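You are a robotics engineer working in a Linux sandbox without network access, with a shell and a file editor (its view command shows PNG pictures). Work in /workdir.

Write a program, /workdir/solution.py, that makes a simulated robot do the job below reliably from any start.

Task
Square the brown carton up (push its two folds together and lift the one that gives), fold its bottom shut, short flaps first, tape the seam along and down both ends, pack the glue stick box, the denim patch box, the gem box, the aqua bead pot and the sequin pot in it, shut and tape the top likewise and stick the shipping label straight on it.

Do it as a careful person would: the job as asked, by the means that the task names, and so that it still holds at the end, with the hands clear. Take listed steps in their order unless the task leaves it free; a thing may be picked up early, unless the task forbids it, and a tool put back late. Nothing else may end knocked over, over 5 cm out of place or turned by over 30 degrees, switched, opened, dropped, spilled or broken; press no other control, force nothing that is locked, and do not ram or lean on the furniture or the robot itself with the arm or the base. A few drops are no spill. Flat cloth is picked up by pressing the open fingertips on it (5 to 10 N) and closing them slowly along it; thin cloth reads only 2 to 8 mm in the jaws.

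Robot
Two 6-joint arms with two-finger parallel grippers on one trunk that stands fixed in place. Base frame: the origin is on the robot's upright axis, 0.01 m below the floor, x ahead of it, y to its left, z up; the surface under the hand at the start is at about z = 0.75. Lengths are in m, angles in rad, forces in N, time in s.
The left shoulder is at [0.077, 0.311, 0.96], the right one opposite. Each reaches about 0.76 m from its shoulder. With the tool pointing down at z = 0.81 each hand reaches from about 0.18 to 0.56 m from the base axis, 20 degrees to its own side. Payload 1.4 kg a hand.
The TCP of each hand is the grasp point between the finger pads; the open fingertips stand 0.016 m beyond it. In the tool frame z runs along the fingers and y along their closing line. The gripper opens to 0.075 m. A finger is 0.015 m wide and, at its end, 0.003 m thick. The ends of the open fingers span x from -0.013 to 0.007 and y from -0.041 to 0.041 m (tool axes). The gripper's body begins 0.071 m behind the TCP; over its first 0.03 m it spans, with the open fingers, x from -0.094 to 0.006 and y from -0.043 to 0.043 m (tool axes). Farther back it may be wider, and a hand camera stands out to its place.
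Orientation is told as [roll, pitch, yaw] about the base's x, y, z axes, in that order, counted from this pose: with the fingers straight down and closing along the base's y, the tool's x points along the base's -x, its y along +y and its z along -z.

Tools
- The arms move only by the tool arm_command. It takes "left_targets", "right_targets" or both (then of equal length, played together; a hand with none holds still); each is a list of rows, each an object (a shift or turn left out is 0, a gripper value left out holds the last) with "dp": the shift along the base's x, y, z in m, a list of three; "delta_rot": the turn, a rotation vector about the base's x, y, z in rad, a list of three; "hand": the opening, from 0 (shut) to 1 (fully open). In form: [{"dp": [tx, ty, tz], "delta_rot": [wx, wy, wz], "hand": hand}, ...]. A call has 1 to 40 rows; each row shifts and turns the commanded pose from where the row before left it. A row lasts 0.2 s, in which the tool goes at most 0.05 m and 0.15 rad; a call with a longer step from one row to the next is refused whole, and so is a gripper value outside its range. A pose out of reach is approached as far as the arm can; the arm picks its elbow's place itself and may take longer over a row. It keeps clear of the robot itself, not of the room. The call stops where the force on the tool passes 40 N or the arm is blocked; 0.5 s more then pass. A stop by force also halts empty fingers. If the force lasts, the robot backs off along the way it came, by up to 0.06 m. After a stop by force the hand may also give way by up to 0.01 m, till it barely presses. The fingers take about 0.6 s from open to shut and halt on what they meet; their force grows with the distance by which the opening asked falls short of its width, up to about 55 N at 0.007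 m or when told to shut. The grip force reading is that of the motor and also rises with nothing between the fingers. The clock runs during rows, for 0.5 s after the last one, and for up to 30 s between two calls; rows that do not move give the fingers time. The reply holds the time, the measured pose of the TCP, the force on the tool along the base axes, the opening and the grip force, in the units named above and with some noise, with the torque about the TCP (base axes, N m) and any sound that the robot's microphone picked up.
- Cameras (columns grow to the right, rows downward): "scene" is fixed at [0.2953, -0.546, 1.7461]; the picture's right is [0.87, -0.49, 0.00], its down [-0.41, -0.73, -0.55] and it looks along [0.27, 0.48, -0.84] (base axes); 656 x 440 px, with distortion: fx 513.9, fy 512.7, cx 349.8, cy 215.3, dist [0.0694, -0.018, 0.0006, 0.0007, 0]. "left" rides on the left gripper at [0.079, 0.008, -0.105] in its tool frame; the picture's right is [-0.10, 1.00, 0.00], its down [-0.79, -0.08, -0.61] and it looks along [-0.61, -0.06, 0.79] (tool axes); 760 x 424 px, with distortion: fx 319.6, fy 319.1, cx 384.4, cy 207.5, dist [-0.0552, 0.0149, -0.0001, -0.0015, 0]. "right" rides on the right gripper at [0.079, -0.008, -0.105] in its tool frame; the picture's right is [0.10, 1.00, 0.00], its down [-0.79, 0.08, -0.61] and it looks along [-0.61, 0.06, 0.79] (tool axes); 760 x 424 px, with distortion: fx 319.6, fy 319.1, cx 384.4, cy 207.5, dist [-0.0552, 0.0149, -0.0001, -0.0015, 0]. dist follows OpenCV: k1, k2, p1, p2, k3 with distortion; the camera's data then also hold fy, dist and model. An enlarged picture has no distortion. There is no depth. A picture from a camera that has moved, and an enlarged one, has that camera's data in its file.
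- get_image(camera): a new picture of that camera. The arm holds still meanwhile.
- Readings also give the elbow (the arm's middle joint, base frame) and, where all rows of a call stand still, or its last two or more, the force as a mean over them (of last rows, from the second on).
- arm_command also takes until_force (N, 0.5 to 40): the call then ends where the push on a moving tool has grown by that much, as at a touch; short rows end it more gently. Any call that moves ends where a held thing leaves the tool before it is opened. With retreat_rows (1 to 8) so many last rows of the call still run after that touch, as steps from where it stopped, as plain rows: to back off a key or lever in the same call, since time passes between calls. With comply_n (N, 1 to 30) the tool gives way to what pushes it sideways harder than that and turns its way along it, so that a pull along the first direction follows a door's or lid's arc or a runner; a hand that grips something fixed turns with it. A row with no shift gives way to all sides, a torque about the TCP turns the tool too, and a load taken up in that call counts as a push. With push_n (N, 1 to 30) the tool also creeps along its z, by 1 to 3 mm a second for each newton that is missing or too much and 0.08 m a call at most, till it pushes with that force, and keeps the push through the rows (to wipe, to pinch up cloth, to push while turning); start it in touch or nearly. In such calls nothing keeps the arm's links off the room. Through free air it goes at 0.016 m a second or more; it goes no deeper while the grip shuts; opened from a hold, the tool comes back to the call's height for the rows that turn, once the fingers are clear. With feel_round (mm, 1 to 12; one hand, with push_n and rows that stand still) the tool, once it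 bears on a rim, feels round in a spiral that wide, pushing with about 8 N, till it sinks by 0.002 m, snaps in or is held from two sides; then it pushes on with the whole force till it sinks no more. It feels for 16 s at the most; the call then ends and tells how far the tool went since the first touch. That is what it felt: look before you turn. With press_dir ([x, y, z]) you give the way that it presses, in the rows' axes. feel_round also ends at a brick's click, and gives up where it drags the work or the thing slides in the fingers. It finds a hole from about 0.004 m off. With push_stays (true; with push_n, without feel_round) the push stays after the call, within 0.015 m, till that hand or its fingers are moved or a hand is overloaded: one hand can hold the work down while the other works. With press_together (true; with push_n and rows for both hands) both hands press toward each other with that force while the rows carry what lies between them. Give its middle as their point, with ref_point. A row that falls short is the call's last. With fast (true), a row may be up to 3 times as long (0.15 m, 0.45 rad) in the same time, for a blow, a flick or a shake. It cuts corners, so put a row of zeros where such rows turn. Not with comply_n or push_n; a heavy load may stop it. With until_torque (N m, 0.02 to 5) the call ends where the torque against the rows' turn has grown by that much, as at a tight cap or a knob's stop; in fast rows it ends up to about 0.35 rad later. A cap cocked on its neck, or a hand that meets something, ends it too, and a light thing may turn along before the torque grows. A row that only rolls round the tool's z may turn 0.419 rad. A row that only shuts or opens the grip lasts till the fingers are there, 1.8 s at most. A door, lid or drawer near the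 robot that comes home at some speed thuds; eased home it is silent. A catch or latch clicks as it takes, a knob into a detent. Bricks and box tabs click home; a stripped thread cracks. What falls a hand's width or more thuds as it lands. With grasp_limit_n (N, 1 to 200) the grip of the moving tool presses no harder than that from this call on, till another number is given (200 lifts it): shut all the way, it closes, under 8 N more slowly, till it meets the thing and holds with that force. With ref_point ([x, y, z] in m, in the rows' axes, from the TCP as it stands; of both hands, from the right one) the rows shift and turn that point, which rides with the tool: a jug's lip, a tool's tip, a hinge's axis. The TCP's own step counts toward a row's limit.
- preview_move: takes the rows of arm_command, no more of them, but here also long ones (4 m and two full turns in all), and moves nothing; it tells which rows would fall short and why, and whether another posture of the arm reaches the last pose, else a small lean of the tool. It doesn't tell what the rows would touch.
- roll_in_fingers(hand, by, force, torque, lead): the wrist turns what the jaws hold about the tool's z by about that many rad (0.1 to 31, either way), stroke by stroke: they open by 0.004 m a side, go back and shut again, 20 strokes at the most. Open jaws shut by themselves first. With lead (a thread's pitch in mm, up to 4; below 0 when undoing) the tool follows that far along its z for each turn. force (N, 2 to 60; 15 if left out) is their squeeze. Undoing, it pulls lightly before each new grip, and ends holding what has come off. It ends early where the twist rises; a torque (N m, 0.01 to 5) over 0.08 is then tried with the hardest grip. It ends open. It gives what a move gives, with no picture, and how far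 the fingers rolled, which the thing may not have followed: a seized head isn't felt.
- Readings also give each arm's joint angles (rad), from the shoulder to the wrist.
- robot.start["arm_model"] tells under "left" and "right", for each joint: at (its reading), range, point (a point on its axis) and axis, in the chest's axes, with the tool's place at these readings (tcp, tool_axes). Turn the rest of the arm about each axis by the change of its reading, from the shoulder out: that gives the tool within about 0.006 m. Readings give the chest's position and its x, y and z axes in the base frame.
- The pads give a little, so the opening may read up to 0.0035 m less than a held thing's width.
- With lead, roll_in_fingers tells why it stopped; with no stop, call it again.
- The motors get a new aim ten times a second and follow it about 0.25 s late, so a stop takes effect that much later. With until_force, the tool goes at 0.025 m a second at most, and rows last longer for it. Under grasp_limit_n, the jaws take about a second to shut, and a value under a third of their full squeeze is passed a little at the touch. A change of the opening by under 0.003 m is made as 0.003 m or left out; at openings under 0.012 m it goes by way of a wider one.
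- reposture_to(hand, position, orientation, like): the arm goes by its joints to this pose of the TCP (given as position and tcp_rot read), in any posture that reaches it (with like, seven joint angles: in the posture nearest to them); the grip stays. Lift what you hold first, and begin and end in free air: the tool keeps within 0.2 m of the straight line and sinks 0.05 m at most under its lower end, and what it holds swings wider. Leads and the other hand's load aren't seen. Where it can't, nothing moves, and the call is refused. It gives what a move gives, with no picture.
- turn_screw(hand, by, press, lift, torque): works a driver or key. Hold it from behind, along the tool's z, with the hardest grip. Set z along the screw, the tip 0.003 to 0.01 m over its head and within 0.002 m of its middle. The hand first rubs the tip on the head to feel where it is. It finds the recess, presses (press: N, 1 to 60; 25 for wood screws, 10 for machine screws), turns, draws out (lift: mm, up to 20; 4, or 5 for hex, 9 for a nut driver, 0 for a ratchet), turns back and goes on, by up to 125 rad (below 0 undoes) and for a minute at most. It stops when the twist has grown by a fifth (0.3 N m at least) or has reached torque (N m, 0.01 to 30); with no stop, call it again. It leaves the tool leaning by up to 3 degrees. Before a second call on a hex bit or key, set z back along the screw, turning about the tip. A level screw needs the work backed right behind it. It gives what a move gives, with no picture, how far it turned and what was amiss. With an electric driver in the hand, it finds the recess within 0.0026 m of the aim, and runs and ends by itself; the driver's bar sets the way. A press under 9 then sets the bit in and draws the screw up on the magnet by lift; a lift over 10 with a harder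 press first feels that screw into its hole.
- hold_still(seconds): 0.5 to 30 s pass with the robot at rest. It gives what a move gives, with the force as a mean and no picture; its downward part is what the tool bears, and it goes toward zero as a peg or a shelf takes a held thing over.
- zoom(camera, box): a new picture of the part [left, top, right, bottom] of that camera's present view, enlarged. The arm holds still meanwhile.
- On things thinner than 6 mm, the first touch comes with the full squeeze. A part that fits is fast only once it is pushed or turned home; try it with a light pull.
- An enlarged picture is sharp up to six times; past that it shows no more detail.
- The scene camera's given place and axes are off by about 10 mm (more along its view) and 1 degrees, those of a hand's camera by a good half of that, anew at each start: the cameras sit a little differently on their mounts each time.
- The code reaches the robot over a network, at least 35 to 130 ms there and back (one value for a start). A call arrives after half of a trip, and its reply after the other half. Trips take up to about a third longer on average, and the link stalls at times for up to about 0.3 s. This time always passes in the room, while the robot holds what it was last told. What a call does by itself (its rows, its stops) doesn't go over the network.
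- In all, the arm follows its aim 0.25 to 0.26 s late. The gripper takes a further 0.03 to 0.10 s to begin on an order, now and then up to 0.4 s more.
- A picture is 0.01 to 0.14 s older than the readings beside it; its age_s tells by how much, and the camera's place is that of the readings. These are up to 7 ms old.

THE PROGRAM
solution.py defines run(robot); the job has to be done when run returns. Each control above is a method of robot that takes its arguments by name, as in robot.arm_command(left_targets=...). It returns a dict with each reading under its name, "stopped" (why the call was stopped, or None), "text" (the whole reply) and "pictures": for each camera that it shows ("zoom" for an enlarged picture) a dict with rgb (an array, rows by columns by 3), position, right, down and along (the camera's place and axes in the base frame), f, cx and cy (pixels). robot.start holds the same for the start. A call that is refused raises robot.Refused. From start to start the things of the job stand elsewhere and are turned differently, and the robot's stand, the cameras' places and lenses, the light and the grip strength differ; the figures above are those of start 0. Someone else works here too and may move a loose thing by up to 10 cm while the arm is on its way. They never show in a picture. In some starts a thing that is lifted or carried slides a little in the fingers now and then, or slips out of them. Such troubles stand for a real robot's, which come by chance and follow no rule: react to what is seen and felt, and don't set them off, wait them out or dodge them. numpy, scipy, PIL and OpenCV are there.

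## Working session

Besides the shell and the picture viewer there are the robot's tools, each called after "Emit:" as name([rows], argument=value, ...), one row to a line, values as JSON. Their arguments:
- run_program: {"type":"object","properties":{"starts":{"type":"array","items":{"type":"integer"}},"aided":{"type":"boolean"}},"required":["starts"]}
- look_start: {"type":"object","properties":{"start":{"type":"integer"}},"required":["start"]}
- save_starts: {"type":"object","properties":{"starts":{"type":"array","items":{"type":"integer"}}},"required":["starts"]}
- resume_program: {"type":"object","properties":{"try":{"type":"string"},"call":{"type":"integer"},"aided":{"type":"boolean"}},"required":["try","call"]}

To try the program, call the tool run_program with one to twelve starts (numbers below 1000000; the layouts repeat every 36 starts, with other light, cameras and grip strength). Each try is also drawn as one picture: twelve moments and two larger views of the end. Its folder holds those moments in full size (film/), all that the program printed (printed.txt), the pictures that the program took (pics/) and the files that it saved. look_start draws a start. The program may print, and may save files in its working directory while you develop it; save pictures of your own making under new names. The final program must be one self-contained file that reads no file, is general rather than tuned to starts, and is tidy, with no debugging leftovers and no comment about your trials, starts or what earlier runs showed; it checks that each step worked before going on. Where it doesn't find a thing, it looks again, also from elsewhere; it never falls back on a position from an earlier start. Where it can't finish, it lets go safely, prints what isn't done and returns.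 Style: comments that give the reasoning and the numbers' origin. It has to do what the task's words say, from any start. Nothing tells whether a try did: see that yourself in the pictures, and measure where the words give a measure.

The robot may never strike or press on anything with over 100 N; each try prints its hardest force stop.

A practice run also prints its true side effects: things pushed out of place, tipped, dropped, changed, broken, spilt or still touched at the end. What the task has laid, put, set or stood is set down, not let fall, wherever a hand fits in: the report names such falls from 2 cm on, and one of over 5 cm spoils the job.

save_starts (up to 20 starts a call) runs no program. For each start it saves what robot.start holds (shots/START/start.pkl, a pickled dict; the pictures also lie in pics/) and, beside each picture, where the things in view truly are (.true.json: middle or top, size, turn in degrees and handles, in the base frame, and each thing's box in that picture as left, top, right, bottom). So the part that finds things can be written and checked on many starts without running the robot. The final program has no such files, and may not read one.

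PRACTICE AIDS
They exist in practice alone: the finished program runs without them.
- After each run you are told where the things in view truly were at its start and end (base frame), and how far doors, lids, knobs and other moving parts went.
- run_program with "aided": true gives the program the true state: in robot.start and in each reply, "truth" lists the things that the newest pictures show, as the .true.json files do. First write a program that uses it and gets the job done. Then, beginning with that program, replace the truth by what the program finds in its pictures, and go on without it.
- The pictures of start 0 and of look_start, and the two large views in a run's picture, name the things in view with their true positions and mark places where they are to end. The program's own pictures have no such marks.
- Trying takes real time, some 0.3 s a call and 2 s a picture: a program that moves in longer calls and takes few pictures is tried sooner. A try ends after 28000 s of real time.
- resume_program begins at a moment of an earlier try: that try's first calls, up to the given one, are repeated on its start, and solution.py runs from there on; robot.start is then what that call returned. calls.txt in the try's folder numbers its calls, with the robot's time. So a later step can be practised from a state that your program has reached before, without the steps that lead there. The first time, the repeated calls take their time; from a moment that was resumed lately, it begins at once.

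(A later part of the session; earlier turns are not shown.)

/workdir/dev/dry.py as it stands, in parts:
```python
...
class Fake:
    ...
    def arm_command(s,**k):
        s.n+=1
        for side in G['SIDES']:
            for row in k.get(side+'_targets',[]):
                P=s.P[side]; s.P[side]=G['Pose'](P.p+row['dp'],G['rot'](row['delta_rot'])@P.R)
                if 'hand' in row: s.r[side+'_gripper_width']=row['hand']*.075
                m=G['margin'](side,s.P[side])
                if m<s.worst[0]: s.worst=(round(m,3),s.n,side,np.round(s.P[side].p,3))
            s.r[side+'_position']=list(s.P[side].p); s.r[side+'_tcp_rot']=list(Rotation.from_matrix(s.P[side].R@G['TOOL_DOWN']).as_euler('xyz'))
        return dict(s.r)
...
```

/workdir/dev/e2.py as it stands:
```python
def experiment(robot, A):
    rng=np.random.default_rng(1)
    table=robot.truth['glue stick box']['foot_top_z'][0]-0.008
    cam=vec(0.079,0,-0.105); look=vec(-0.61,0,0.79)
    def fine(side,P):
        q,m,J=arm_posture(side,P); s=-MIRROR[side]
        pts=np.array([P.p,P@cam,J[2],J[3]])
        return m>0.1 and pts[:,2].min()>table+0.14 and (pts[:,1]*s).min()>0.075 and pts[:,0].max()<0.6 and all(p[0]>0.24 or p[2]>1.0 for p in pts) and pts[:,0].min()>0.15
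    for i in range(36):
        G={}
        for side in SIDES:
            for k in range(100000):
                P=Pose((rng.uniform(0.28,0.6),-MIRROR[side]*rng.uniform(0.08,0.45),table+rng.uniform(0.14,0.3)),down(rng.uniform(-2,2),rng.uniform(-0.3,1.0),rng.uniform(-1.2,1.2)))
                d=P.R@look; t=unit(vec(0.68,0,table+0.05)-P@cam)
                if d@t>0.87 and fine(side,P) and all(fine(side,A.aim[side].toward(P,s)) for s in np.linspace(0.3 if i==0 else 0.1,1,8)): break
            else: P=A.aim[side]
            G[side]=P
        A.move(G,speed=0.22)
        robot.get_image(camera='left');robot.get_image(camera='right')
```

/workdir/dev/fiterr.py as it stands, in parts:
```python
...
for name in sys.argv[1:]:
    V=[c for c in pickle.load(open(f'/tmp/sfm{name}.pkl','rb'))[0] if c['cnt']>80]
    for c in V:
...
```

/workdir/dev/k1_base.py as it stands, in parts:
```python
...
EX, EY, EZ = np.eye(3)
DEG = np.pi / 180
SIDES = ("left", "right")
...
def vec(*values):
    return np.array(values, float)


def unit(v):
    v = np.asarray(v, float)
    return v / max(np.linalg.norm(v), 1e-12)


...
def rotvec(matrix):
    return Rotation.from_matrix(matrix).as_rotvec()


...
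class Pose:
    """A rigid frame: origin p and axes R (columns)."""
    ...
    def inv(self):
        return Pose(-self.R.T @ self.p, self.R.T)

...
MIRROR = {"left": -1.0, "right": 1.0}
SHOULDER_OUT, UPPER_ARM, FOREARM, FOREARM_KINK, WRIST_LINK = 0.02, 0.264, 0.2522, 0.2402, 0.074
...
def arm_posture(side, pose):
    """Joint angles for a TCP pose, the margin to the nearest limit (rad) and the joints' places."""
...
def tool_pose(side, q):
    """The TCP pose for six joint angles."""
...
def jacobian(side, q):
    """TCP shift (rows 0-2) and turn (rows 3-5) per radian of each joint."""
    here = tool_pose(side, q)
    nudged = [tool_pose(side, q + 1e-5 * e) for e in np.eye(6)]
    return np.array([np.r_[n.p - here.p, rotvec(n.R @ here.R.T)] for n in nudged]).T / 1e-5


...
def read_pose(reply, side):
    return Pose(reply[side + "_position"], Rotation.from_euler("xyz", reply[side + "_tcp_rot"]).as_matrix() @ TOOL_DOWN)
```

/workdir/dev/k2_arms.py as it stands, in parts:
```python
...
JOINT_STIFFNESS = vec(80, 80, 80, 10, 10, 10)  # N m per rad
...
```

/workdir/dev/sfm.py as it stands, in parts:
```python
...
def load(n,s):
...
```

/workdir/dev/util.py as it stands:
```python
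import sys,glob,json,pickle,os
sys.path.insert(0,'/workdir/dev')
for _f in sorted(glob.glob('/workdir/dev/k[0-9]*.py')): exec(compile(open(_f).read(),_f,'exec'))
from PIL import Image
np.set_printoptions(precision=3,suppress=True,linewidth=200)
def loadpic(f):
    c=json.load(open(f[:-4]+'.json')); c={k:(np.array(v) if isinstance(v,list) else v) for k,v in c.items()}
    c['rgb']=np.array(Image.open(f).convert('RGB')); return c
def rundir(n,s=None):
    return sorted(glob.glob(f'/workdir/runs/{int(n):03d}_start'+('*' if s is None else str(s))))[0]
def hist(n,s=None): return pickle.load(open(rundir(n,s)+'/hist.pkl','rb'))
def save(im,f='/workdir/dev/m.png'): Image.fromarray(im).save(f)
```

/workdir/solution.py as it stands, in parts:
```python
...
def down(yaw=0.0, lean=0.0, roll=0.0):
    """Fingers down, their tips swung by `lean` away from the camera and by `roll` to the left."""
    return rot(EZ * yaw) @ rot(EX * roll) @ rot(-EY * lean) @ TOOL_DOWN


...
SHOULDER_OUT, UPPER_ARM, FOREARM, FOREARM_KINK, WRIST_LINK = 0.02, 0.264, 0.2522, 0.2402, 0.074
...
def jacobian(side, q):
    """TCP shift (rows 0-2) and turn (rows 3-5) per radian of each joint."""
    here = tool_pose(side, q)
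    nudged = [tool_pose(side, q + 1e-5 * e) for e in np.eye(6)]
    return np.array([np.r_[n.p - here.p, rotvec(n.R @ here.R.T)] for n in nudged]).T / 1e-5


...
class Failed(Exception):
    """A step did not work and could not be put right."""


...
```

```bash
cd /workdir && cat > /tmp/f3.py <<'EOF'
exec(open('/workdir/dev/util.py').read())
ims=[]
for s in (28,35):
  row=[]
  for side in SIDES:
    fs=sorted(glob.glob(rundir(19,s)+f'/pics/*_{side}.png')); I=np.array([np.array(Image.open(f).convert('RGB')) for f in fs])
    med=np.median(I,0); c=loadpic(fs[3]); row.append(med[140:].astype(np.uint8))
    m=(med.max(2)<100)
    tips=[]
    for a,b in ((200,380),(400,600)):
        ys,xs=np.nonzero(m[140:,a:b]); y=ys.min(); tips.append((xs[ys<=y+1].mean()+a,y+140))
    sg=-MIRROR[side]; R=np.array([[-0.1*sg,1,0],[-0.79,-0.08*sg,-0.61],[-0.61,-0.06*sg,0.79]])
    pr=[]
    for y in(-0.0387,0.0387):
        l=R@(vec(0.006,y,0.016)-vec(0.079,0.008*sg,-0.105)); pr.append((round(c['cx']+c['f']*l[0]/l[2]),round(c['cy']+c['fy']*l[1]/l[2])))
    H=hist(19,s); h=[x for x in H if 'left_position' in x][0]; c1=loadpic(fs[1]); T=read_pose(h,side)
    print(s,side,np.round(tips,1).tolist(),'span',round(tips[1][0]-tips[0][0],1)/c['f'],pr,(pr[1][0]-pr[0][0])/c['f'],'given',T.inv()@c1['position'],T.R.T@c1['along'],T.R.T@c1['right'])
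  ims.append(np.hstack(row))
save(np.vstack(ims))
EOF
python3 /tmp/f3.py
```

```text
28 left [[298.8, 191.0], [481.3, 176.0]] span 0.5710262828535669 [(296, 180), (472, 165)] 0.5506883604505631 given [ 0.078  0.008 -0.105] [-0.609 -0.058  0.791] [-0.099  0.995 -0.003]
28 right [[294.8, 176.0], [467.6, 189.0]] span 0.5406758448060075 [(297, 165), (473, 180)] 0.5506883604505631 given [ 0.079 -0.007 -0.105] [-0.61   0.066  0.79 ] [ 0.098  0.995 -0.008]
35 left [[301.0, 184.0], [463.7, 170.0]] span 0.5090738423028786 [(296, 180), (472, 165)] 0.5506883604505631 given [ 0.079  0.008 -0.106] [-0.611 -0.061  0.789] [-0.1    0.995 -0.001]
35 right [[281.0, 165.0], [463.0, 181.0]] span 0.5694618272841051 [(297, 165), (473, 180)] 0.5506883604505631 given [ 0.079 -0.007 -0.105] [-0.61   0.058  0.791] [ 0.093  0.996 -0.001]
```

View /workdir/dev/m.png

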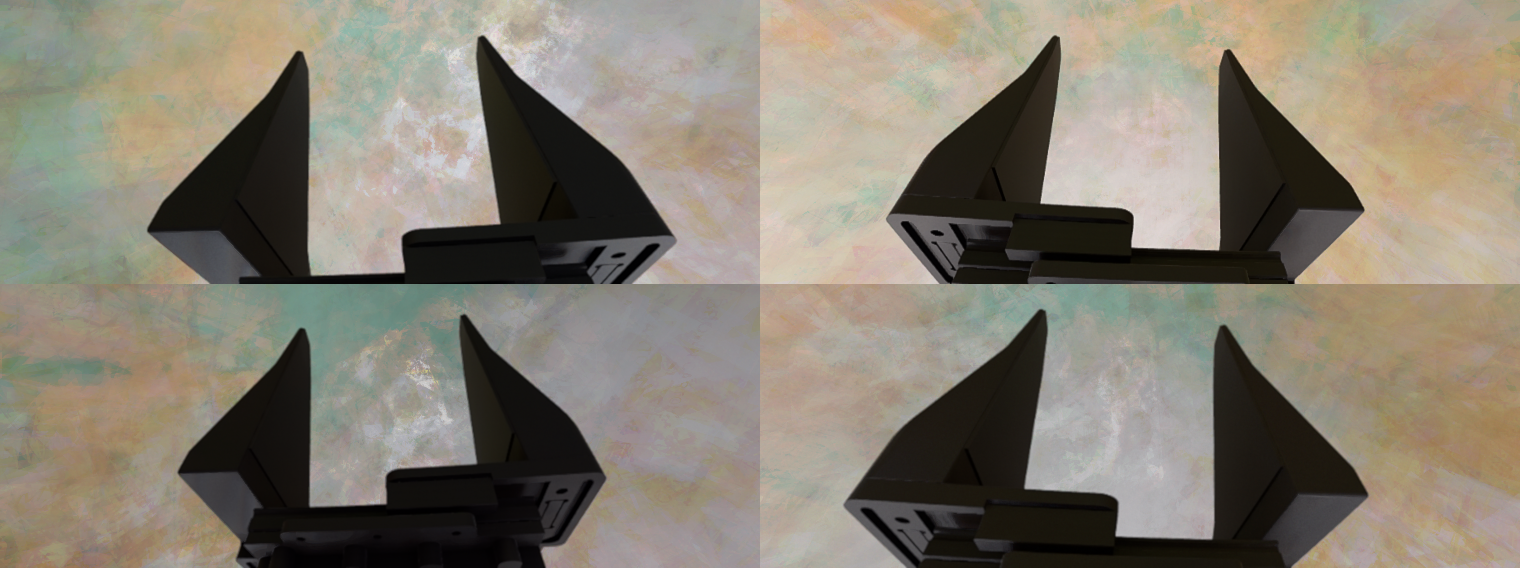

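```bash
cd /workdir && cat > dev/fiterr2.py <<'EOF'
exec(open('/workdir/dev/util.py').read())
def gravity(side,q):
    J=jacobian(side,q); T=tool_pose(side,q); c=T.R@vec(-0.035,0,-0.115)
    t=J.T@np.r_[-EZ*8,np.cross(c,-EZ*8)]
    p=np.array([q[1], q[1] + q[2] - FOREARM_KINK, q[1] + q[2] + q[3]]); s=np.sin(p)
    t[3]+=4*0.06*s[2]; t[2]+=4*0.06*s[2]+11*.25*s[1]; t[1]+=4*.06*s[2]+11*.25*s[1]+22*.264*s[0]
    return t
for name in sys.argv[1:]:
    n,s=name.split('_'); H=hist(n,s); going=[];last=None
    for h in H:
        if 'left_position' in h: last=h
        if h['call']=='get_image': going.append(last.get('going'))
    V=pickle.load(open(f'/tmp/sfm{name}.pkl','rb'))[0]
    for c,g in zip(V,going): c['going']=g[c['side']]
    V=[c for c in V if c['cnt']>100]
    for c in V:
        for k in 'PQT': c[k]=Pose(*c[k])
        J=jacobian(c['side'],c['q']); d=c['P'].p-c['T'].p
        c['J']=np.vstack([J[:3]+np.cross(J[3:].T,d).T,J[3:]]); c['g']=gravity(c['side'],c['q'])
        c['y']=np.r_[c['Q'].p-c['P'].p,rotvec(c['Q'].R@c['P'].R.T)]
    feats={'o':lambda c:np.ones(6),'g':lambda c:c['g'],'s':lambda c:np.tanh(c['g']/0.03),'d':lambda c:c['going'],'q':lambda c:c['q']-[0,0,1.7,.6,1.57,0],'c':lambda c:np.cos(c['q']),'n':lambda c:np.sin(c['q']),'C':lambda c:np.cos(2*c['q']),'N':lambda c:np.sin(2*c['q'])}
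    w=np.r_[[1000]*3,[500]*3]
    for mode in ('o','og','os','od','oq','ocn','ogs','ogsd','osdcn','ogsdcn','ogsdcnCN'):
        k=6*len(mode)+6; A=[];Y=[]
        for c in V:
            a=np.zeros((6,7+2*k)); p=c['P'].p-[.4,0,.9]; a[:,:6]=np.eye(6); a[:3,3:6]=np.cross(np.eye(3),p).T; a[:3,6]=p
            o=7+k*SIDES.index(c['side']); a[:3,o:o+3]=c['P'].R; a[3:,o+3:o+6]=c['P'].R
            a[:,o+6:o+k]=np.hstack([c['J']*feats[m](c) for m in mode]); A.append(a*w[:,None]); Y.append(c['y']*w)
        A=np.vstack(A);Y=np.hstack(Y); pr=np.r_[[20]*7,np.tile([170]*3+[100]*3+[25]*(k-6),2)]
        x=np.linalg.solve(A.T@A+np.diag(pr**2*.3),A.T@Y); r=(Y-A@x).reshape(-1,6)/w*np.sqrt(len(Y)/(len(Y)-len(x)))
        print(name,mode,len(V),(r[:,:3].std(0)*1000).round(2),(r[:,3:].std(0)/DEG).round(2))
        if mode in('ogsdcn',):
            for y in x[7:].reshape(2,-1): print('   ',' '.join(m+str((y[6+6*i:12+6*i]/DEG).round(2)) for i,m in enumerate(mode)))
EOF
python3 dev/fiterr2.py 19_28 19_35
```

```text
19_28 o 56 [0.77 0.84 0.92] [0.27 0.26 0.24]
19_28 og 56 [0.62 0.87 0.81] [0.18 0.21 0.21]
19_28 os 56 [0.75 0.87 0.82] [0.21 0.24 0.22]
19_28 od 56 [0.66 0.51 0.77] [0.13 0.16 0.13]
19_28 oq 56 [0.69 0.84 0.84] [0.19 0.2  0.19]
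19_28 ocn 56 [0.66 0.84 0.85] [0.19 0.19 0.19]
19_28 ogs 56 [0.64 0.89 0.79] [0.18 0.21 0.21]
19_28 ogsd 56 [0.55 0.44 0.65] [0.1  0.12 0.12]
19_28 osdcn 56 [0.57 0.47 0.66] [0.09 0.12 0.12]
19_28 ogsdcn 56 [0.53 0.51 0.62] [0.09 0.12 0.12]
    o[ 1.9  -0.2   0.17 -2.16  1.35 -3.49] g[-0.    0.08 -0.07  0.43  0.2  -1.82] s[-0.   -0.2   0.17 -0.09 -0.01 -0.05] d[-0.15 -0.08 -0.02 -0.17 -0.24 -0.2 ] c[-0.34  0.38 -0.   -0.4   0.21 -0.29] n[-0.29 -0.33  0.02 -0.28 -0.07 -0.12]
    o[-0.63  0.22  0.02 -0.6   1.55  2.19] g[ 0.   -0.15  0.06  0.7   1.28  3.3 ] s[0.   0.22 0.02 0.11 0.06 0.01] d[-0.16 -0.08 -0.02 -0.06 -0.13 -0.12] c[-0.08  0.99 -0.12 -0.12 -0.14  0.11] n[-0.02  1.83 -0.27  0.2  -0.41  0.08]
19_28 ogsdcnCN 56 [0.58 0.53 0.61] [0.09 0.11 0.12]
19_35 o 63 [1.12 1.1  1.03] [0.31 0.36 0.29]
19_35 og 63 [1.15 1.13 1.03] [0.21 0.3  0.23]
19_35 os 63 [1.08 1.13 0.99] [0.22 0.33 0.25]
19_35 od 63 [0.98 0.69 0.79] [0.15 0.19 0.17]
19_35 oq 63 [0.97 1.07 0.89] [0.21 0.31 0.23]
19_35 ocn 63 [0.97 1.11 0.96] [0.21 0.29 0.22]
19_35 ogs 63 [1.12 1.16 1.05] [0.2  0.3  0.24]
19_35 ogsd 63 [0.93 0.69 0.71] [0.11 0.17 0.15]
19_35 osdcn 63 [0.79 0.69 0.67] [0.11 0.15 0.15]
19_35 ogsdcn 63 [0.78 0.69 0.69] [0.11 0.15 0.15]
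    o[-0.66  0.51  0.02  3.96  1.1   0.88] g[-0.   -0.05  0.1  -0.12  1.66  0.32] s[-0.    0.51  0.02  0.17 -0.01 -0.04] d[-0.17 -0.1   0.05 -0.18 -0.26 -0.3 ] c[ 0.04 -0.38  0.56 -0.27 -0.31  0.04] n[ 0.07  0.25  0.09 -0.87 -0.22 -0.18]
    o[ 0.49  0.28  0.43  0.33 -3.62 -0.4 ] g[ 0.   -0.26  0.14  0.33  0.99 -1.48] s[0.   0.28 0.43 0.12 0.04 0.11] d[-0.17 -0.01 -0.01 -0.17 -0.16 -0.2 ] c[-0.61  0.95  0.4   0.15  0.02 -0.03] n[ 0.03  2.2  -0.33 -0.04 -0.   -0.06]
19_35 ogsdcnCN 63 [0.82 0.73 0.72] [0.12 0.15 0.14]
```

```bash
cd /workdir && python3 - <<'EOF'
s=open('dev/fiterr2.py').read()
s=s.replace("going.append(last.get('going'))","going.append(last)").replace("c['going']=g[c['side']]","c['going']=g['going'][c['side']]; c['lead']=(arm_posture(c['side'],Pose(*g['sent'][c['side']]))[0]-c['q'])*JOINT_STIFFNESS")
s=s.replace("feats={","feats={'t':lambda c:c['lead']-c['g'],'b':lambda c:np.tanh((c['lead']-c['g'])/0.05),'l':lambda c:c['lead'],")
s=s.replace("('o','og','os','od','oq','ocn','ogs','ogsd','osdcn','ogsdcn','ogsdcnCN')","('ogd','ot','ob','otb','otbl','otbd','otbcn')").replace("in('ogsdcn',)","in('otb','ogd')")
open('/tmp/f4.py','w').write(s)
EOF
python3 /tmp/f4.py 19_28 19_35
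```

```text
19_28 ogd 56 [0.53 0.45 0.68] [0.1  0.13 0.12]
    o[ 1.47  0.06  0.75 -2.51  1.34 -3.68] g[-0.    0.03 -0.13  0.33  0.57  1.29] d[-0.17 -0.07 -0.01 -0.16 -0.24 -0.21]
    o[-0.6   0.32  0.61 -0.51  1.15  2.24] g[ 0.    0.05 -0.08  0.64  1.55  1.89] d[-0.18 -0.07  0.01 -0.07 -0.13 -0.13]
19_28 ot 56 [0.55 0.58 0.71] [0.11 0.12 0.1 ]
19_28 ob 56 [0.65 0.48 0.79] [0.14 0.22 0.12]
19_28 otb 56 [0.53 0.5  0.69] [0.1  0.12 0.1 ]
    o[ 1.51  0.02  0.05 -2.63  1.3  -3.61] t[-0.03 -0.03 -0.   -0.59 -0.41 -0.81] b[-0.17 -0.02 -0.05  0.12 -0.16 -0.07]
    o[-0.57  0.18  0.1  -0.55  1.24  2.26] t[-0.08 -0.05 -0.01 -0.48 -0.78 -0.97] b[-0.15 -0.18 -0.1  -0.07 -0.05  0.04]
19_28 otbl 56 [0.55 0.5  0.65] [0.09 0.1  0.1 ]
19_28 otbd 56 [0.53 0.47 0.69] [0.09 0.11 0.1 ]
19_28 otbcn 56 [0.53 0.51 0.67] [0.08 0.1  0.1 ]
19_35 ogd 63 [0.94 0.68 0.7 ] [0.11 0.17 0.15]
    o[-0.63  0.24  0.63  3.36  0.84  0.96] g[-0.    0.04 -0.09  0.5   0.88  0.88] d[-0.16 -0.11 -0.   -0.21 -0.26 -0.32]
    o[-0.09 -0.04  1.    0.69 -3.58 -0.49] g[-0.    0.03 -0.02  0.44  1.23  0.6 ] d[-0.16 -0.   -0.02 -0.19 -0.16 -0.23]
19_35 ot 63 [0.9  0.71 0.68] [0.11 0.17 0.11]
19_35 ob 63 [0.92 0.7  0.83] [0.15 0.3  0.16]
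19_35 otb 63 [0.9  0.69 0.68] [0.1  0.17 0.12]
    o[-0.66  0.1   0.13  3.26  0.83  0.87] t[-0.18 -0.05  0.03 -0.68 -0.75 -1.05] b[-0.02 -0.1  -0.13  0.01 -0.1  -0.1 ]
    o[-0.1  -0.04  0.42  0.59 -3.59 -0.52] t[-0.02 -0.05 -0.01 -0.58 -0.8  -0.93] b[-0.17  0.04 -0.42  0.   -0.07 -0.02]
19_35 otbl 63 [0.87 0.67 0.61] [0.09 0.15 0.1 ]
19_35 otbd 63 [0.9  0.66 0.66] [0.1  0.16 0.12]
19_35 otbcn 63 [0.84 0.69 0.65] [0.09 0.17 0.11]
```

```bash
cd /workdir
cat > /tmp/f5.py <<'EOF'
exec(open('/workdir/dev/util.py').read())
def proj(c,Q,X):
    l=Q.inv()@X; n=l[...,:2]/l[...,2:]; r2=(n**2).sum(-1,keepdims=True); d=c['dist']
    return n*(1+d[0]*r2+d[1]*r2**2)*[c['f'],c['fy']]+[c['cx'],c['cy']],l[...,2]
OFF={28:{'left':[1.51,0.02,0.05,-2.63,1.3,-3.61],'right':[-0.57,0.18,0.1,-0.55,1.24,2.26]},35:{'left':[-0.66,0.1,0.13,3.26,0.83,0.87],'right':[-0.1,-0.04,0.42,0.59,-3.59,-0.52]}}
out=[]
for s in (28,35):
    V=pickle.load(open(f'/tmp/sfm19_{s}.pkl','rb'))[0]; hs=[]
    for h in hist(19,s):
        if 'left_position' in h: last=h
        if h['call']=='get_image': hs.append(last)
    for c,h in zip(V,hs):
        o=SIDES[1-SIDES.index(c['side'])]; Q=Pose(*c['Q'])
        T=tool_pose(o,arm_posture(o,read_pose(h,o))[0]+np.array(OFF[s][o])*DEG); q,_,J=arm_posture(o,T)
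        pic=json.load(open(c['file'][:-4]+'.json')); px,z=proj(pic,Q,J)
        if z[3]>0.1 and 20<px[3,0]<740 and 20<px[3,1]<400: out.append((min(px[3,0],760-px[3,0]),s,c['file'],Q,T,J,o))
print(len(out),[round(o[0]) for o in out])
EOF
python3 /tmp/f5.py; python3 -c "
import pickle
s=pickle.load(open('/workdir/shots/28/start.pkl','rb'))
print(s['arm_model']['left'])"; ls runs/019_start28/film | head -20
```

```text
28 [316, 145, 380, 307, 30, 354, 215, 295, 294, 339, 333, 231, 347, 132, 338, 253, 320, 351, 235, 273, 34, 91, 293, 47, 347, 311, 306, 237]
{'at': [-0.7854, 0.06021, 0.0, 1.61757, 1.45054, 1.58266, -0.77248], 'range': [[-2.58309, 3.01942], [-1.53589, 2.05949], [0.0, 0.0], [0.03491, 3.05433], [-1.53589, 1.53589], [0.03491, 3.10669], [-2.05949, 2.05949]], 'point': [[0.06, 0.3, -0.0409], [0.0742, 0.3141, 0.0], [0.0742, 0.3141, 0.0], [0.0854, 0.3254, 0.2635], [0.2622, 0.5022, 0.297], [0.2908, 0.5308, 0.2235], [0.2629, 0.5035, 0.1877]], 'axis': [[0.0, 0.0, -1.0], [-0.7071, 0.7071, 0.0], [0.0, 0.0, 0.0], [-0.7071, 0.7071, 0.0], [-0.7071, 0.7071, 0.0], [0.707, 0.7071, 0.0131], [-0.0009, -0.0177, 0.9998]], 'slides': [False, False, False, False, False, False, False], 'tcp': [0.219, 0.5052, 0.0567], 'tool_axes': [[-0.9999, -0.013, -0.0011], [-0.013, 0.9998, 0.0177], [0.0009, 0.0177, -0.9998]]}
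00_0s.png
01_15s.png
02_24s.png
03_37s.png
04_51s.png
05_63s.png
06_68s.png
07_80s.png
08_93s.png
09_107s.png
10_115s.png
11_126s.png
```

```bash
cd /workdir && cat >> /tmp/f5.py <<'EOF'
out=[o for o in out if o[0]>250]
def frames(side,T):
    q,_,J=arm_posture(side,T); h=q[0]*MIRROR[side]; ac=vec(-np.sin(h),np.cos(h),0); F=[]
    for a,b in zip(J[:-1],J[1:]):
        d=unit(b-a); F.append(Pose(a,np.column_stack([d,ac,np.cross(d,ac)])))
    return F
tiles=[]
for _,s,f,Q,T,J,o in out[:12]:
    c=loadpic(f); im=np.clip((c['rgb']/255.)**0.6*255,0,255).astype(np.uint8); F=frames(o,T)
    def line(P,col):
        px,z=proj(c,Q,np.array(P))
        if z.min()>0.05 and np.abs(px).max()<3000: cv2.polylines(im,[np.round(px).astype(np.int32)],False,col,1)
    line(J,(255,0,0)); line([J[3],T@(-.044,0,0),T.p],(255,0,0))
    line([J[3],F[2]@(0.074,0,0.1)],(0,0,255)); line([F[2]@(0,-.05,0),F[2]@(0,.05,0)],(0,255,0))
    px=proj(c,Q,J)[0][3]; x=int(np.clip(px[0]-190,0,380)); y=int(np.clip(px[1]-150,0,124)); tiles.append(im[y:y+300,x:x+380])
save(np.vstack([np.hstack(tiles[i:i+4]) for i in (0,4,8)]))
EOF
python3 /tmp/f5.py >/dev/null
```

```text
(no output)
```

View /workdir/dev/m.png

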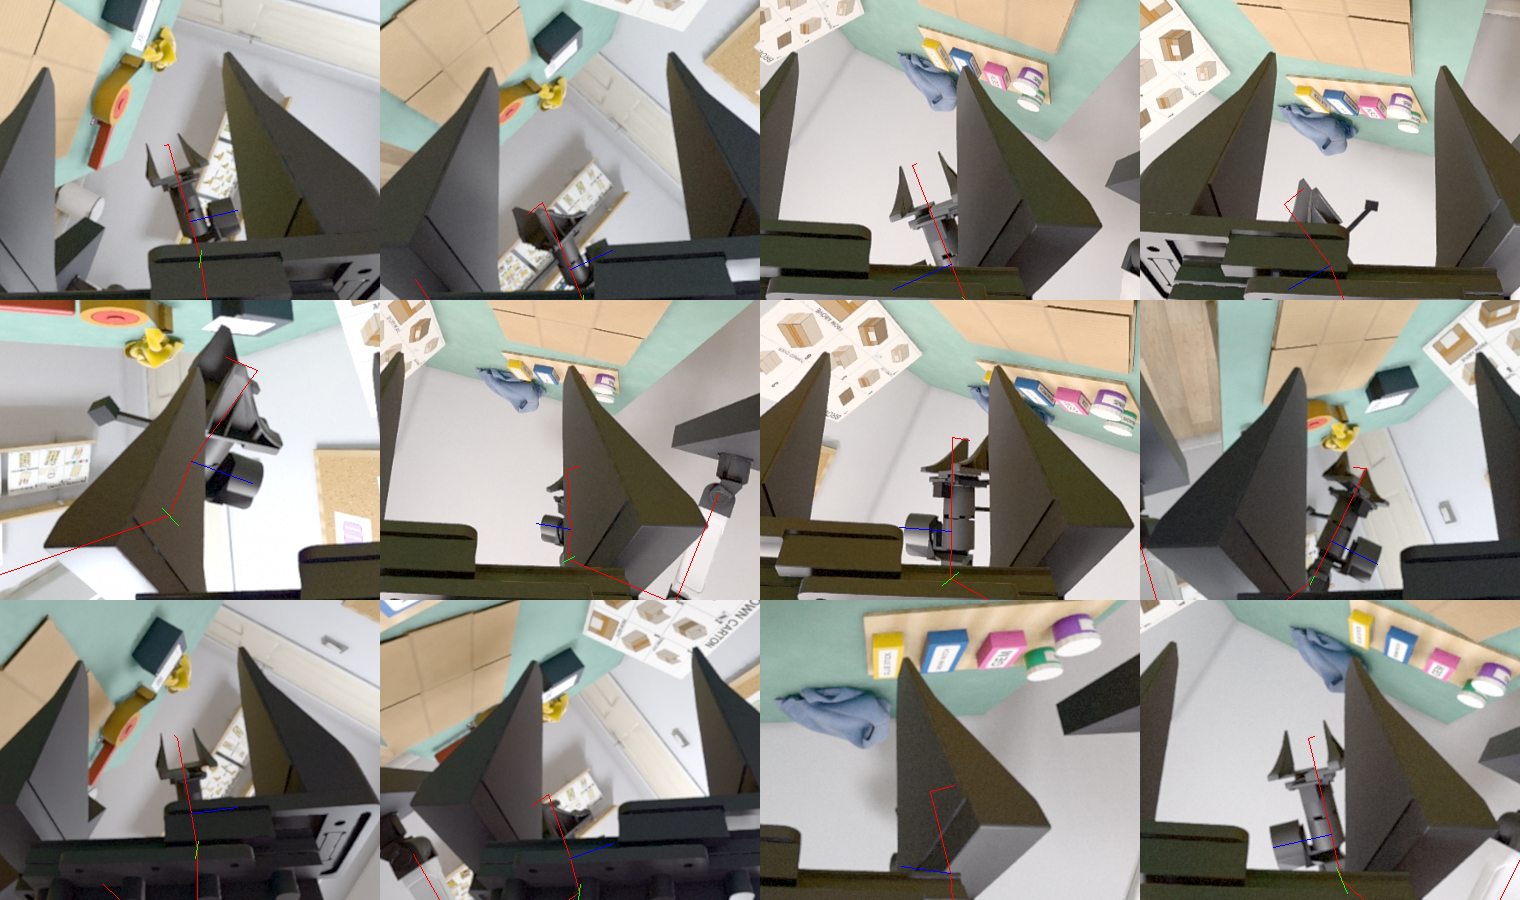

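```bash
cd /workdir && cat > /tmp/f6.py <<'EOF'
exec(open('/workdir/dev/fiterr2.py').read().split('for name in')[0])
for s in (28,35):
  H=[h for h in hist(19,s) if 'left_position' in h]
  for side in SIDES:
    D=[]
    for a,h in zip(H,H[1:]):
        q=arm_posture(side,read_pose(h,side))[0]; D.append([arm_posture(side,Pose(*h['sent'][side]))[0]-q,h['going'][side],gravity(side,q),h['wanted'][side]-a['wanted'][side]])
    D=np.array(D); o=''
    for j in range(6):
        l,d,g,m=D[:,:,j].T; k=(abs(d)>.99)&(m*d>0.08); l,d,g=l[k],d[k],g[k]
        X=np.c_[d,d*abs(g),g,np.ones(len(d))] if j in(1,2,3) else np.c_[d,d*abs(g),g] if j==4 else np.c_[d]
        x=np.linalg.lstsq(X,l,rcond=None)[0]; x0=(d@l)/(d@d)
        o+=f' J{j+1} {np.round(x*1000,1)} sd{(l-X@x).std()*1000:.1f}/{(l-d*x0).std()*1000:.1f}'
    print(s,side[0],o.replace('  ',' '))
EOF
python3 /tmp/f6.py
```

```text
28 l  J1 [6.7] sd2.1/2.1 J2 [ 9.  2.2 -0.4 -5.3] sd3.3/6.3 J3 [ 14.2  1.2  3.7 -16.5] sd4.4/4.9 J4 [23.6 6.1 10.1 -9.9] sd7.2/7.7 J5 [14.6 80.6 32.4] sd4.2/5.6 J6 [18.7] sd5.6/5.6
28 r  J1 [7.4] sd2.2/2.2 J2 [ 7.4 2.3 -0.8 -0.8] sd3.9/5.9 J3 [-19.6  7.5 -6.4 28.9] sd6.3/6.9 J4 [18.5 9.9 6.  1. ] sd8.9/9.6 J5 [ 16.5 31.4 -14.1] sd3.8/4.3 J6 [21.] sd6.3/6.3
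35 l  J1 [10.5] sd2.7/2.7 J2 [ 6.8 2.5 -0.9 -2.2] sd4.0/7.1 J3 [-9.8 5.8 -2.5 16.1] sd5.4/5.7 J4 [19.9 10.1 9.5 -7.2] sd7.2/8.0 J5 [17. 32.9 -9.9] sd4.6/6.3 J6 [20.6] sd6.4/6.4
35 r  J1 [9.3] sd3.2/3.2 J2 [ 6.7 2.8 -0.6 -3.6] sd4.6/7.2 J3 [-21.1  7.8 -4.9 21.2] sd7.0/7.6 J4 [22.5 5.8 3.9 1.9] sd9.0/9.2 J5 [ 14.9 25.7 -14.2] sd3.8/4.4 J6 [22.4] sd7.1/7.1
```

```bash
cd /workdir && cat > dev/k1_base.py <<'EOF'
import itertools

import cv2
import numpy as np
from scipy import ndimage, sparse
from scipy.optimize import least_squares
from scipy.sparse.csgraph import connected_components
from scipy.spatial import cKDTree
from scipy.spatial.transform import Rotation

# ----------------------------------------------------------------------------
# Geometry helpers (they all take stacks of vectors and poses as well)
# ----------------------------------------------------------------------------
EX, EY, EZ = np.eye(3)
ZERO = np.zeros(3)
DEG = np.pi / 180
SIDES = LEFT, RIGHT = "left", "right"
OTHER = {LEFT: RIGHT, RIGHT: LEFT}
TOOL_DOWN = np.diag([-1.0, 1.0, -1.0])  # tool axes at roll = pitch = yaw = 0


class Failed(Exception):
    """A step did not work and could not be put right."""


def vec(*parts):
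    return np.stack(np.broadcast_arrays(*parts), -1).astype(float)


def dot(a, b):
    return np.sum(np.multiply(a, b), -1)


def length(v):
    return np.sqrt(dot(v, v))


def unit(v):
    return np.asarray(v, float) / np.maximum(length(v), 1e-12)[..., None]


def apply(matrix, v):
    return np.einsum("...ij,...j->...i", matrix, np.asarray(v, float))


def transposed(matrix):
    return np.swapaxes(matrix, -1, -2)


def skew(v):
    return np.cross(np.eye(3), np.asarray(v, float)[..., None, :])


def rot(axis, angle=1.0):
    w = np.asarray(axis, float) * np.asarray(angle, float)[..., None]
    a, K = length(w)[..., None, None], skew(w)
    return np.eye(3) + np.sinc(a / np.pi) * K + 0.5 * np.sinc(a / (2 * np.pi)) ** 2 * (K @ K)


def rotvec(matrix):
    return Rotation.from_matrix(matrix.reshape(-1, 3, 3)).as_rotvec().reshape(matrix.shape[:-1])


def wrap(angle, period=2 * np.pi):
    return (angle + period / 2) % period - period / 2


def grid(*axes):
    return [a.ravel() for a in np.meshgrid(*axes, indexing="ij")]


class Pose:
    """A rigid frame, or a stack of them: origin p and axes R (columns)."""

    def __init__(self, p=ZERO, R=np.eye(3)):
        p, R = np.asarray(p, float), np.asarray(R, float)
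        self.shape = np.broadcast_shapes(p.shape[:-1], R.shape[:-2])
        self.p, self.R = np.broadcast_to(p, self.shape + (3,)), np.broadcast_to(R, self.shape + (3, 3))

    def __matmul__(self, other):
        if isinstance(other, Pose):
            return Pose(self @ other.p, self.R @ other.R)
        return self.p + apply(self.R, other)

    def __getitem__(self, index):
        return Pose(self.p[index], self.R[index])

    def __len__(self):
        return self.shape[0]

    def inv(self):
        return Pose(-apply(transposed(self.R), self.p), transposed(self.R))

    def shifted(self, d):
        return Pose(self.p + d, self.R)

    def turned(self, w, about=None):
        about = self.p if about is None else np.asarray(about, float)
        return Pose(about + apply(rot(w), self.p - about), rot(w) @ self.R)

    def turn_to(self, other):
        return rotvec(other.R @ transposed(self.R))

    def toward(self, other, share):
        share = np.asarray(share, float)[..., None]
        return Pose(self.p + share * (other.p - self.p), rot(share * self.turn_to(other)) @ self.R)

    def gap(self, other):
        return vec(length(other.p - self.p), length(self.turn_to(other)))

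    @property
    def yaw(self):
        return np.arctan2(self.R[..., 1, 0], self.R[..., 0, 0])


def stacked(poses):
    return Pose([pose.p for pose in poses], [pose.R for pose in poses])


def planar(x, y, z, yaw):
    return Pose(vec(x, y, z), rot(EZ, yaw))


def axes(z, x):
    """Right-handed axes from their z and roughly their x. For a tool: the fingers and the camera's side."""
    z = unit(z)
    x = unit(x - z * dot(x, z)[..., None])
    return vec(x, np.cross(z, x), z)


def down(yaw=0.0, lean=0.0, roll=0.0):
    """Fingers down, their tips swung by `lean` away from the camera and by `roll` to the left."""
    return rot(EZ, yaw) @ rot(EX, roll) @ rot(-EY, lean) @ TOOL_DOWN


# ----------------------------------------------------------------------------
# Arm kinematics (lengths and ranges are those of robot.start["arm_model"])
# ----------------------------------------------------------------------------
ARM_ROOT = {LEFT: vec(0.06, 0.3, 0.96), RIGHT: vec(0.06, -0.3, 0.96)}
MIRROR = {LEFT: -1.0, RIGHT: 1.0}
SHOULDER_OUT, FOREARM_KINK = 0.02, 0.2402
LINKS = UPPER_ARM, FOREARM, WRIST_LINK = vec(0.264, 0.2522, 0.074)
WRIST_TO_TCP = vec(0.044, 0.0, 0.1663)  # tool axes, from where the last two joint axes cross
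JOINT_LOW = vec(-2.583, -1.536, 0.035, -1.536, 0.035, -2.059)
JOINT_HIGH = vec(3.019, 2.059, 3.054, 1.536, 3.107, 2.059)


def arm_posture(side, pose):
    """Joint angles for a TCP pose, and the margin to the nearest limit (rad)."""
    root, mirror = ARM_ROOT[side], MIRROR[side]
    wrist = pose @ -WRIST_TO_TCP - root
    out = unit(wrist * (1, 1, 0))
    fingers = pose.R[..., 2]
    pitch = np.arctan2(dot(fingers, out), fingers[..., 2]) % (2 * np.pi)
    sin, cos = np.sin(pitch)[..., None], np.cos(pitch)[..., None]
    normal = sin * EZ - cos * out
    swing = np.arcsin(np.clip(dot(fingers, np.cross(EZ, out)), -1, 1))
    roll = np.arctan2(-dot(pose.R[..., 1], normal), -dot(pose.R[..., 0], normal))
    span = wrist - WRIST_LINK * (sin * out + cos * EZ) - SHOULDER_OUT * out
    cos_bend = (dot(span, span) - UPPER_ARM**2 - FOREARM**2) / (2 * UPPER_ARM * FOREARM)
    bend = np.arccos(np.clip(cos_bend, -1, 1))
    upper = (np.arctan2(dot(span, out), span[..., 2])
             - np.arctan2(FOREARM * np.sin(bend), UPPER_ARM + FOREARM * np.cos(bend)))
    q = vec(mirror * np.arctan2(out[..., 1], out[..., 0]), upper, bend + FOREARM_KINK,
            pitch - upper - bend - FOREARM_KINK, np.pi / 2 - mirror * swing, -mirror * roll)
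    # A nearly straight elbow counts as a limit too: there the arm can neither yield nor go on.
    stretch = bend - 0.2 - 3 * np.maximum(cos_bend - 1, 0)
    return q, np.minimum(np.minimum(q - JOINT_LOW, JOINT_HIGH - q).min(-1), stretch)


def link_pitches(q):
    """How far upper arm, forearm and wrist link lean from the vertical."""
    return np.cumsum(q[..., 1:4], -1) - (0, FOREARM_KINK, 0)


def link_frames(side, q):
    """Frames at the starts of the three links (z along each), and the TCP's."""
    heading, pitches = rot(EZ, MIRROR[side] * q[..., 0]), link_pitches(q)
    frames, at = [], ARM_ROOT[side] + SHOULDER_OUT * heading[..., 0]
    for i, link in enumerate(LINKS):
        frames.append(Pose(at, heading @ rot(EY, pitches[..., i])))
        at = frames[-1] @ (link * EZ)
    R = frames[-1].R @ rot(EX, MIRROR[side] * (q[..., 4] - np.pi / 2)) @ rot(EZ, MIRROR[side] * q[..., 5])
    return frames + [Pose(at + apply(R, WRIST_TO_TCP), R)]


def tool_pose(side, q):
    return link_frames(side, np.asarray(q))[-1]


def jacobian(side, q):
    """TCP shift (rows 0-2) and turn (rows 3-5) per radian of each joint."""
    here, nudged = tool_pose(side, q), tool_pose(side, q + 1e-5 * np.eye(6))
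    return np.hstack([nudged.p - here.p, here.turn_to(nudged)]).T / 1e-5


def margin(side, pose):
    return arm_posture(side, pose)[1]


def weight_torque(side, q):
    """What the arm's own weight does to each joint: about 8 N of hand, and 4, 7 and 11 N more up the arm."""
    hand = tool_pose(side, q).R @ vec(-0.035, 0, -0.115)
    torque = jacobian(side, q).T @ np.r_[-8 * EZ, np.cross(hand, -8 * EZ)]
    torque[1:4] += np.cumsum((np.sin(link_pitches(q)) * (5.8, 2.75, 0.24))[::-1])[::-1]
    return torque


def read_pose(reply, side):
    turn = Rotation.from_euler("xyz", reply[side + "_tcp_rot"]).as_matrix()
    return Pose(reply[side + "_position"], turn @ TOOL_DOWN)
EOF
cat > dev/k2_arms.py <<'EOF'


# ----------------------------------------------------------------------------
# Moving the arms
# ----------------------------------------------------------------------------
ROW_TIME, MAX_ROWS, FULL_OPENING = 0.2, 40, 0.075
ROW_LIMIT = vec(0.049, 0.147)
JOINT_STIFFNESS = vec(80, 80, 80, 10, 10, 10)  # N m per rad between command and reading
# Friction leaves each joint this far (rad) behind its command, and farther per N m that it bears.
JOINT_LAG = vec(0.008, 0.007, 0.006, 0.015, 0.013, 0.015)
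LAG_PER_TORQUE = vec(0.002, 0.0022, 0.0026, 0.008, 0.012, 0.012)
# The links give behind their motors, unseen by the readings but seen by the hand cameras.
JOINT_FLEX = vec(0.05, 0.045, 0.02, 0.6, 0.7, 0.85) * DEG  # per N m
JOINT_PLAY = vec(0.14, 0.1, 0.12, 0.03, 0.09, 0.04) * DEG


def give(motor_torque):
    return JOINT_FLEX * motor_torque + JOINT_PLAY * np.tanh(motor_torque / 0.05)


class Arms:
    """Absolute moves of the true hands on top of the robot's relative rows.

    `aim` is where a hand is wanted. What is `sent` differs from it, joint by joint, by the joint's
    zero offset, by the lag that friction causes in the direction that the joint is `going`, by the
    bend that makes the soft joint exert the wanted `push`, and by a `trim` from the readings.
    """

    def __init__(self, robot):
        self.robot, self.reply = robot, robot.start
        self.offset = {side: np.zeros(6) for side in SIDES}
        self.width = {side: self.opening(side) for side in SIDES}
        self.aim, self.sent, self.going, self.trim, self.push, self.wanted = {}, {}, {}, {}, {}, {}
        for side in SIDES:
            self.resync(side)

    def resync(self, side):
        """After a stop the robot takes the read pose as its command."""
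        self.sent[side] = read_pose(self.reply, side)
        self.aim[side] = self.pose(side)
        self.going[side], self.trim[side], self.push[side] = np.zeros((3, 6))
        self.wanted[side] = self.joints(side)

    def joints(self, side):
        read = arm_posture(side, read_pose(self.reply, side))[0]
        torque = JOINT_STIFFNESS * (arm_posture(side, self.sent[side])[0] - read) - weight_torque(side, read)
        return read + self.offset[side] - give(torque)

    def pose(self, side):
        return tool_pose(side, self.joints(side))

    def force(self, side):
        return np.array(self.reply.get(side + "_mean force", self.reply[side + "_ft_force"]))

    def opening(self, side):
        return self.reply[side + "_gripper_width"]

    def _lead(self, side, goal, push):
        q, room = arm_posture(side, goal)
        if room < -0.05 and room < margin(side, self.aim[side]) - 0.01:
            raise Failed(f"the {side} hand can't reach {np.round(goal.p, 3)}")
        extra = jacobian(side, q).T @ push
        torque = extra - weight_torque(side, q)
        q = q + extra / JOINT_STIFFNESS
        change = q - self.wanted[side]
        self.going[side] = np.clip(self.going[side] + change / 0.008, -1, 1)
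        self.trim[side] = self.trim[side] * np.exp(-np.abs(change) / 0.2)
        self.aim[side], self.push[side], self.wanted[side] = goal, push, q
        lag = (JOINT_LAG + LAG_PER_TORQUE * np.abs(torque)) * self.going[side] + self.trim[side]
        q = q - self.offset[side] + lag + give(torque + lag * JOINT_STIFFNESS)
        return tool_pose(side, np.clip(q, JOINT_LOW + (0.005, 0.005, 0.3, 0.005, 0.005, 0.005), JOINT_HIGH - 0.005))

    def play(self, paths, widths=None, push=None, **options):
        """Run lists of poses, one per row. Returns why the robot stopped, or None.

        `push` gives, per hand, the force (and torque) that it is to exert by the last row.
        """
        widths, push = widths or {}, push or {}
        paths = {**{side: [self.aim[side]] for side in {**widths, **push}}, **paths}
        count = max(map(len, paths.values()))
        self.width.update(widths)
        pushes = {}
        for side in paths:
            end = np.asarray(push.get(side, self.push[side]), float)
            pushes[side] = np.linspace(self.push[side], np.pad(end, (0, 6 - len(end))), count + 1)[1:]
        steps, last = [], dict(self.sent)
        for i in range(count):
            goal = {side: self._lead(side, path[min(i, len(path) - 1)], pushes[side][i])
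                    for side, path in paths.items()}
            n = int(max((last[side].gap(goal[side]) / ROW_LIMIT).max() for side in paths)) + 1
            steps += [{side: last[side].toward(goal[side], (k + 1) / n) for side in paths} for k in range(n)]
            last = goal
        for first in range(0, len(steps), MAX_ROWS):
            targets = {side + "_targets": [] for side in paths}
            for step in steps[first:first + MAX_ROWS]:
                for side, goal in step.items():
                    here = self.sent[side]
                    row = {"dp": (goal.p - here.p).tolist(), "delta_rot": here.turn_to(goal).tolist()}
                    if side in widths:
                        row["hand"] = float(np.clip(widths[side] / FULL_OPENING, 0, 1))
                    targets[side + "_targets"].append(row)
                    self.sent[side] = goal
            self.reply = self.robot.arm_command(**targets, **options)
            stopped = self.reply["stopped"] or ("out of reach" in self.reply["text"] and "out of reach")
            if stopped:
                for side in paths:
                    self.resync(side)
                return stopped
        return None

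    def move(self, goals, widths=None, speed=0.18, **options):
        """Straight moves through one or more waypoints per hand, played together, easing out."""
        goals = {side: [g] if isinstance(g, Pose) and not g.shape else list(g) for side, g in goals.items()}
        count = max(map(len, goals.values()))
        points = {side: stacked([self.aim[side]] + g + g[-1:] * (count - len(g))) for side, g in goals.items()}
        step = (speed * ROW_TIME, min(0.13, 6 * speed * ROW_TIME))
        rows = np.max([(p[:-1].gap(p[1:]) / step).max(-1) for p in points.values()], 0)
        marks = np.r_[0, np.cumsum(rows + 1e-6)]
        tail = min(0.7, 0.5 * marks[-1])
        cruise = marks[-1] - tail
        times = np.r_[np.linspace(0, cruise, int(cruise) + 2)[1:], cruise + 0.7 * tail, marks[-1]]
        share, leg = np.modf(np.minimum(np.interp(times, marks, np.arange(count + 1)), count - 1e-9))
        leg = leg.astype(int)
        return self.play({side: p[leg].toward(p[leg + 1], share) for side, p in points.items()}, widths, **options)

    def stay(self, widths=None, push=None, rows=5, **options):
        """Change openings or pushes without going anywhere."""
        sides = {**(widths or {}), **(push or {})}
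        return self.play({side: [self.aim[side]] * rows for side in sides}, widths, push, **options)

    def settle(self, *sides, tolerance=0.002, tries=4):
        """Trim the commands until the hands are at their aims. For hands in free air."""
        for _ in range(tries):
            off = [side for side in sides if length(self.pose(side).p - self.aim[side].p) > tolerance]
            if not off:
                return
            for side in off:
                error = arm_posture(side, self.aim[side])[0] - self.joints(side)
                # A joint that is led the right way and still short needs more lead.
                self.trim[side] = self.trim[side] + error * np.where(self.going[side] * error > 0, 0.8, 0.3)
                self.going[side] = np.clip(self.going[side] + error / 0.008, -1, 1)
            self.play({side: [self.aim[side]] * 2 for side in off})
EOF
cat > /tmp/t.py <<'EOF'
exec(open('/workdir/dev/util.py').read())
import time
H=[h for h in hist(19,28) if 'left_position' in h]
for side in SIDES:
    P=stacked([read_pose(h,side) for h in H]); q,m=arm_posture(side,P); Q=np.array([np.delete(h[side+'_joint angles'],2) for h in H])
    print(abs(q-Q).max(0),tool_pose(side,q).gap(P).max(0))
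t=time.time()
for i in range(100): weight_torque(side,q[0])
print((time.time()-t)/100,weight_torque(side,q[0]))
exec(open('/workdir/dev/fiterr2.py').read().split('for name in')[0].split('\n',1)[1]); print(gravity(side,q[0]))
for n,k in ((15,2),(18,8),(18,9)):
    h=[h for h in hist(n) if h['n']==k][0]; print(h['text'][:900] if n==15 else '')
EOF
python3 /tmp/t.py
```

```text
[0.001 0.002 0.003 0.003 0.002 0.002] [0. 0.]
[0.001 0.002 0.003 0.003 0.002 0.003] [0. 0.]
0.0009329152107238769 [ 0.     8.004  5.191  0.445  0.205 -0.04 ]
[ 0.     8.007  5.191  0.445  0.205 -0.04 ]
t: 5.1
left_position: [0.4593, 0.0229, 0.7663]
left_tcp_rot: [-0.117, -0.541, -0.817]
left_ft_force: [1.5, 0.2, 2.9]
left_moment: [0.11, 0.08, 0.14]
left_gripper_width: 0.0
left_grasp_force: 44.0
left_joint angles: [0.541, 0.787, 0.0, 1.663, 0.195, 1.316, -0.243]
left_elbow: [0.237, 0.193, 1.1462]
right_position: [0.2779, -0.1009, 0.7615]
right_tcp_rot: [-0.743, 0.007, 1.288]
right_ft_force: [-1.5, -0.5, 3.6]
right_moment: [0.01, 0.09, -0.06]
right_gripper_width: 0.0
right_grasp_force: 43.3
right_joint angles: [1.15, 0.599, 0.0, 2.278, 0.147, 2.306, -0.185]
right_elbow: [0.1289, -0.146, 1.178]
right hand out of reach, approached as far as the arm can: row 2 (row 2: the arm would meet the robot's body; short by 0.01 m and 0.0 rad)
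left joints allow a turn about the tool's z of: [1.745, -2.269]
right joints allow a turn about the tool's z of: [0.0, 0.0]
chest position: [0.0, 0.0, 0.96]
che
```

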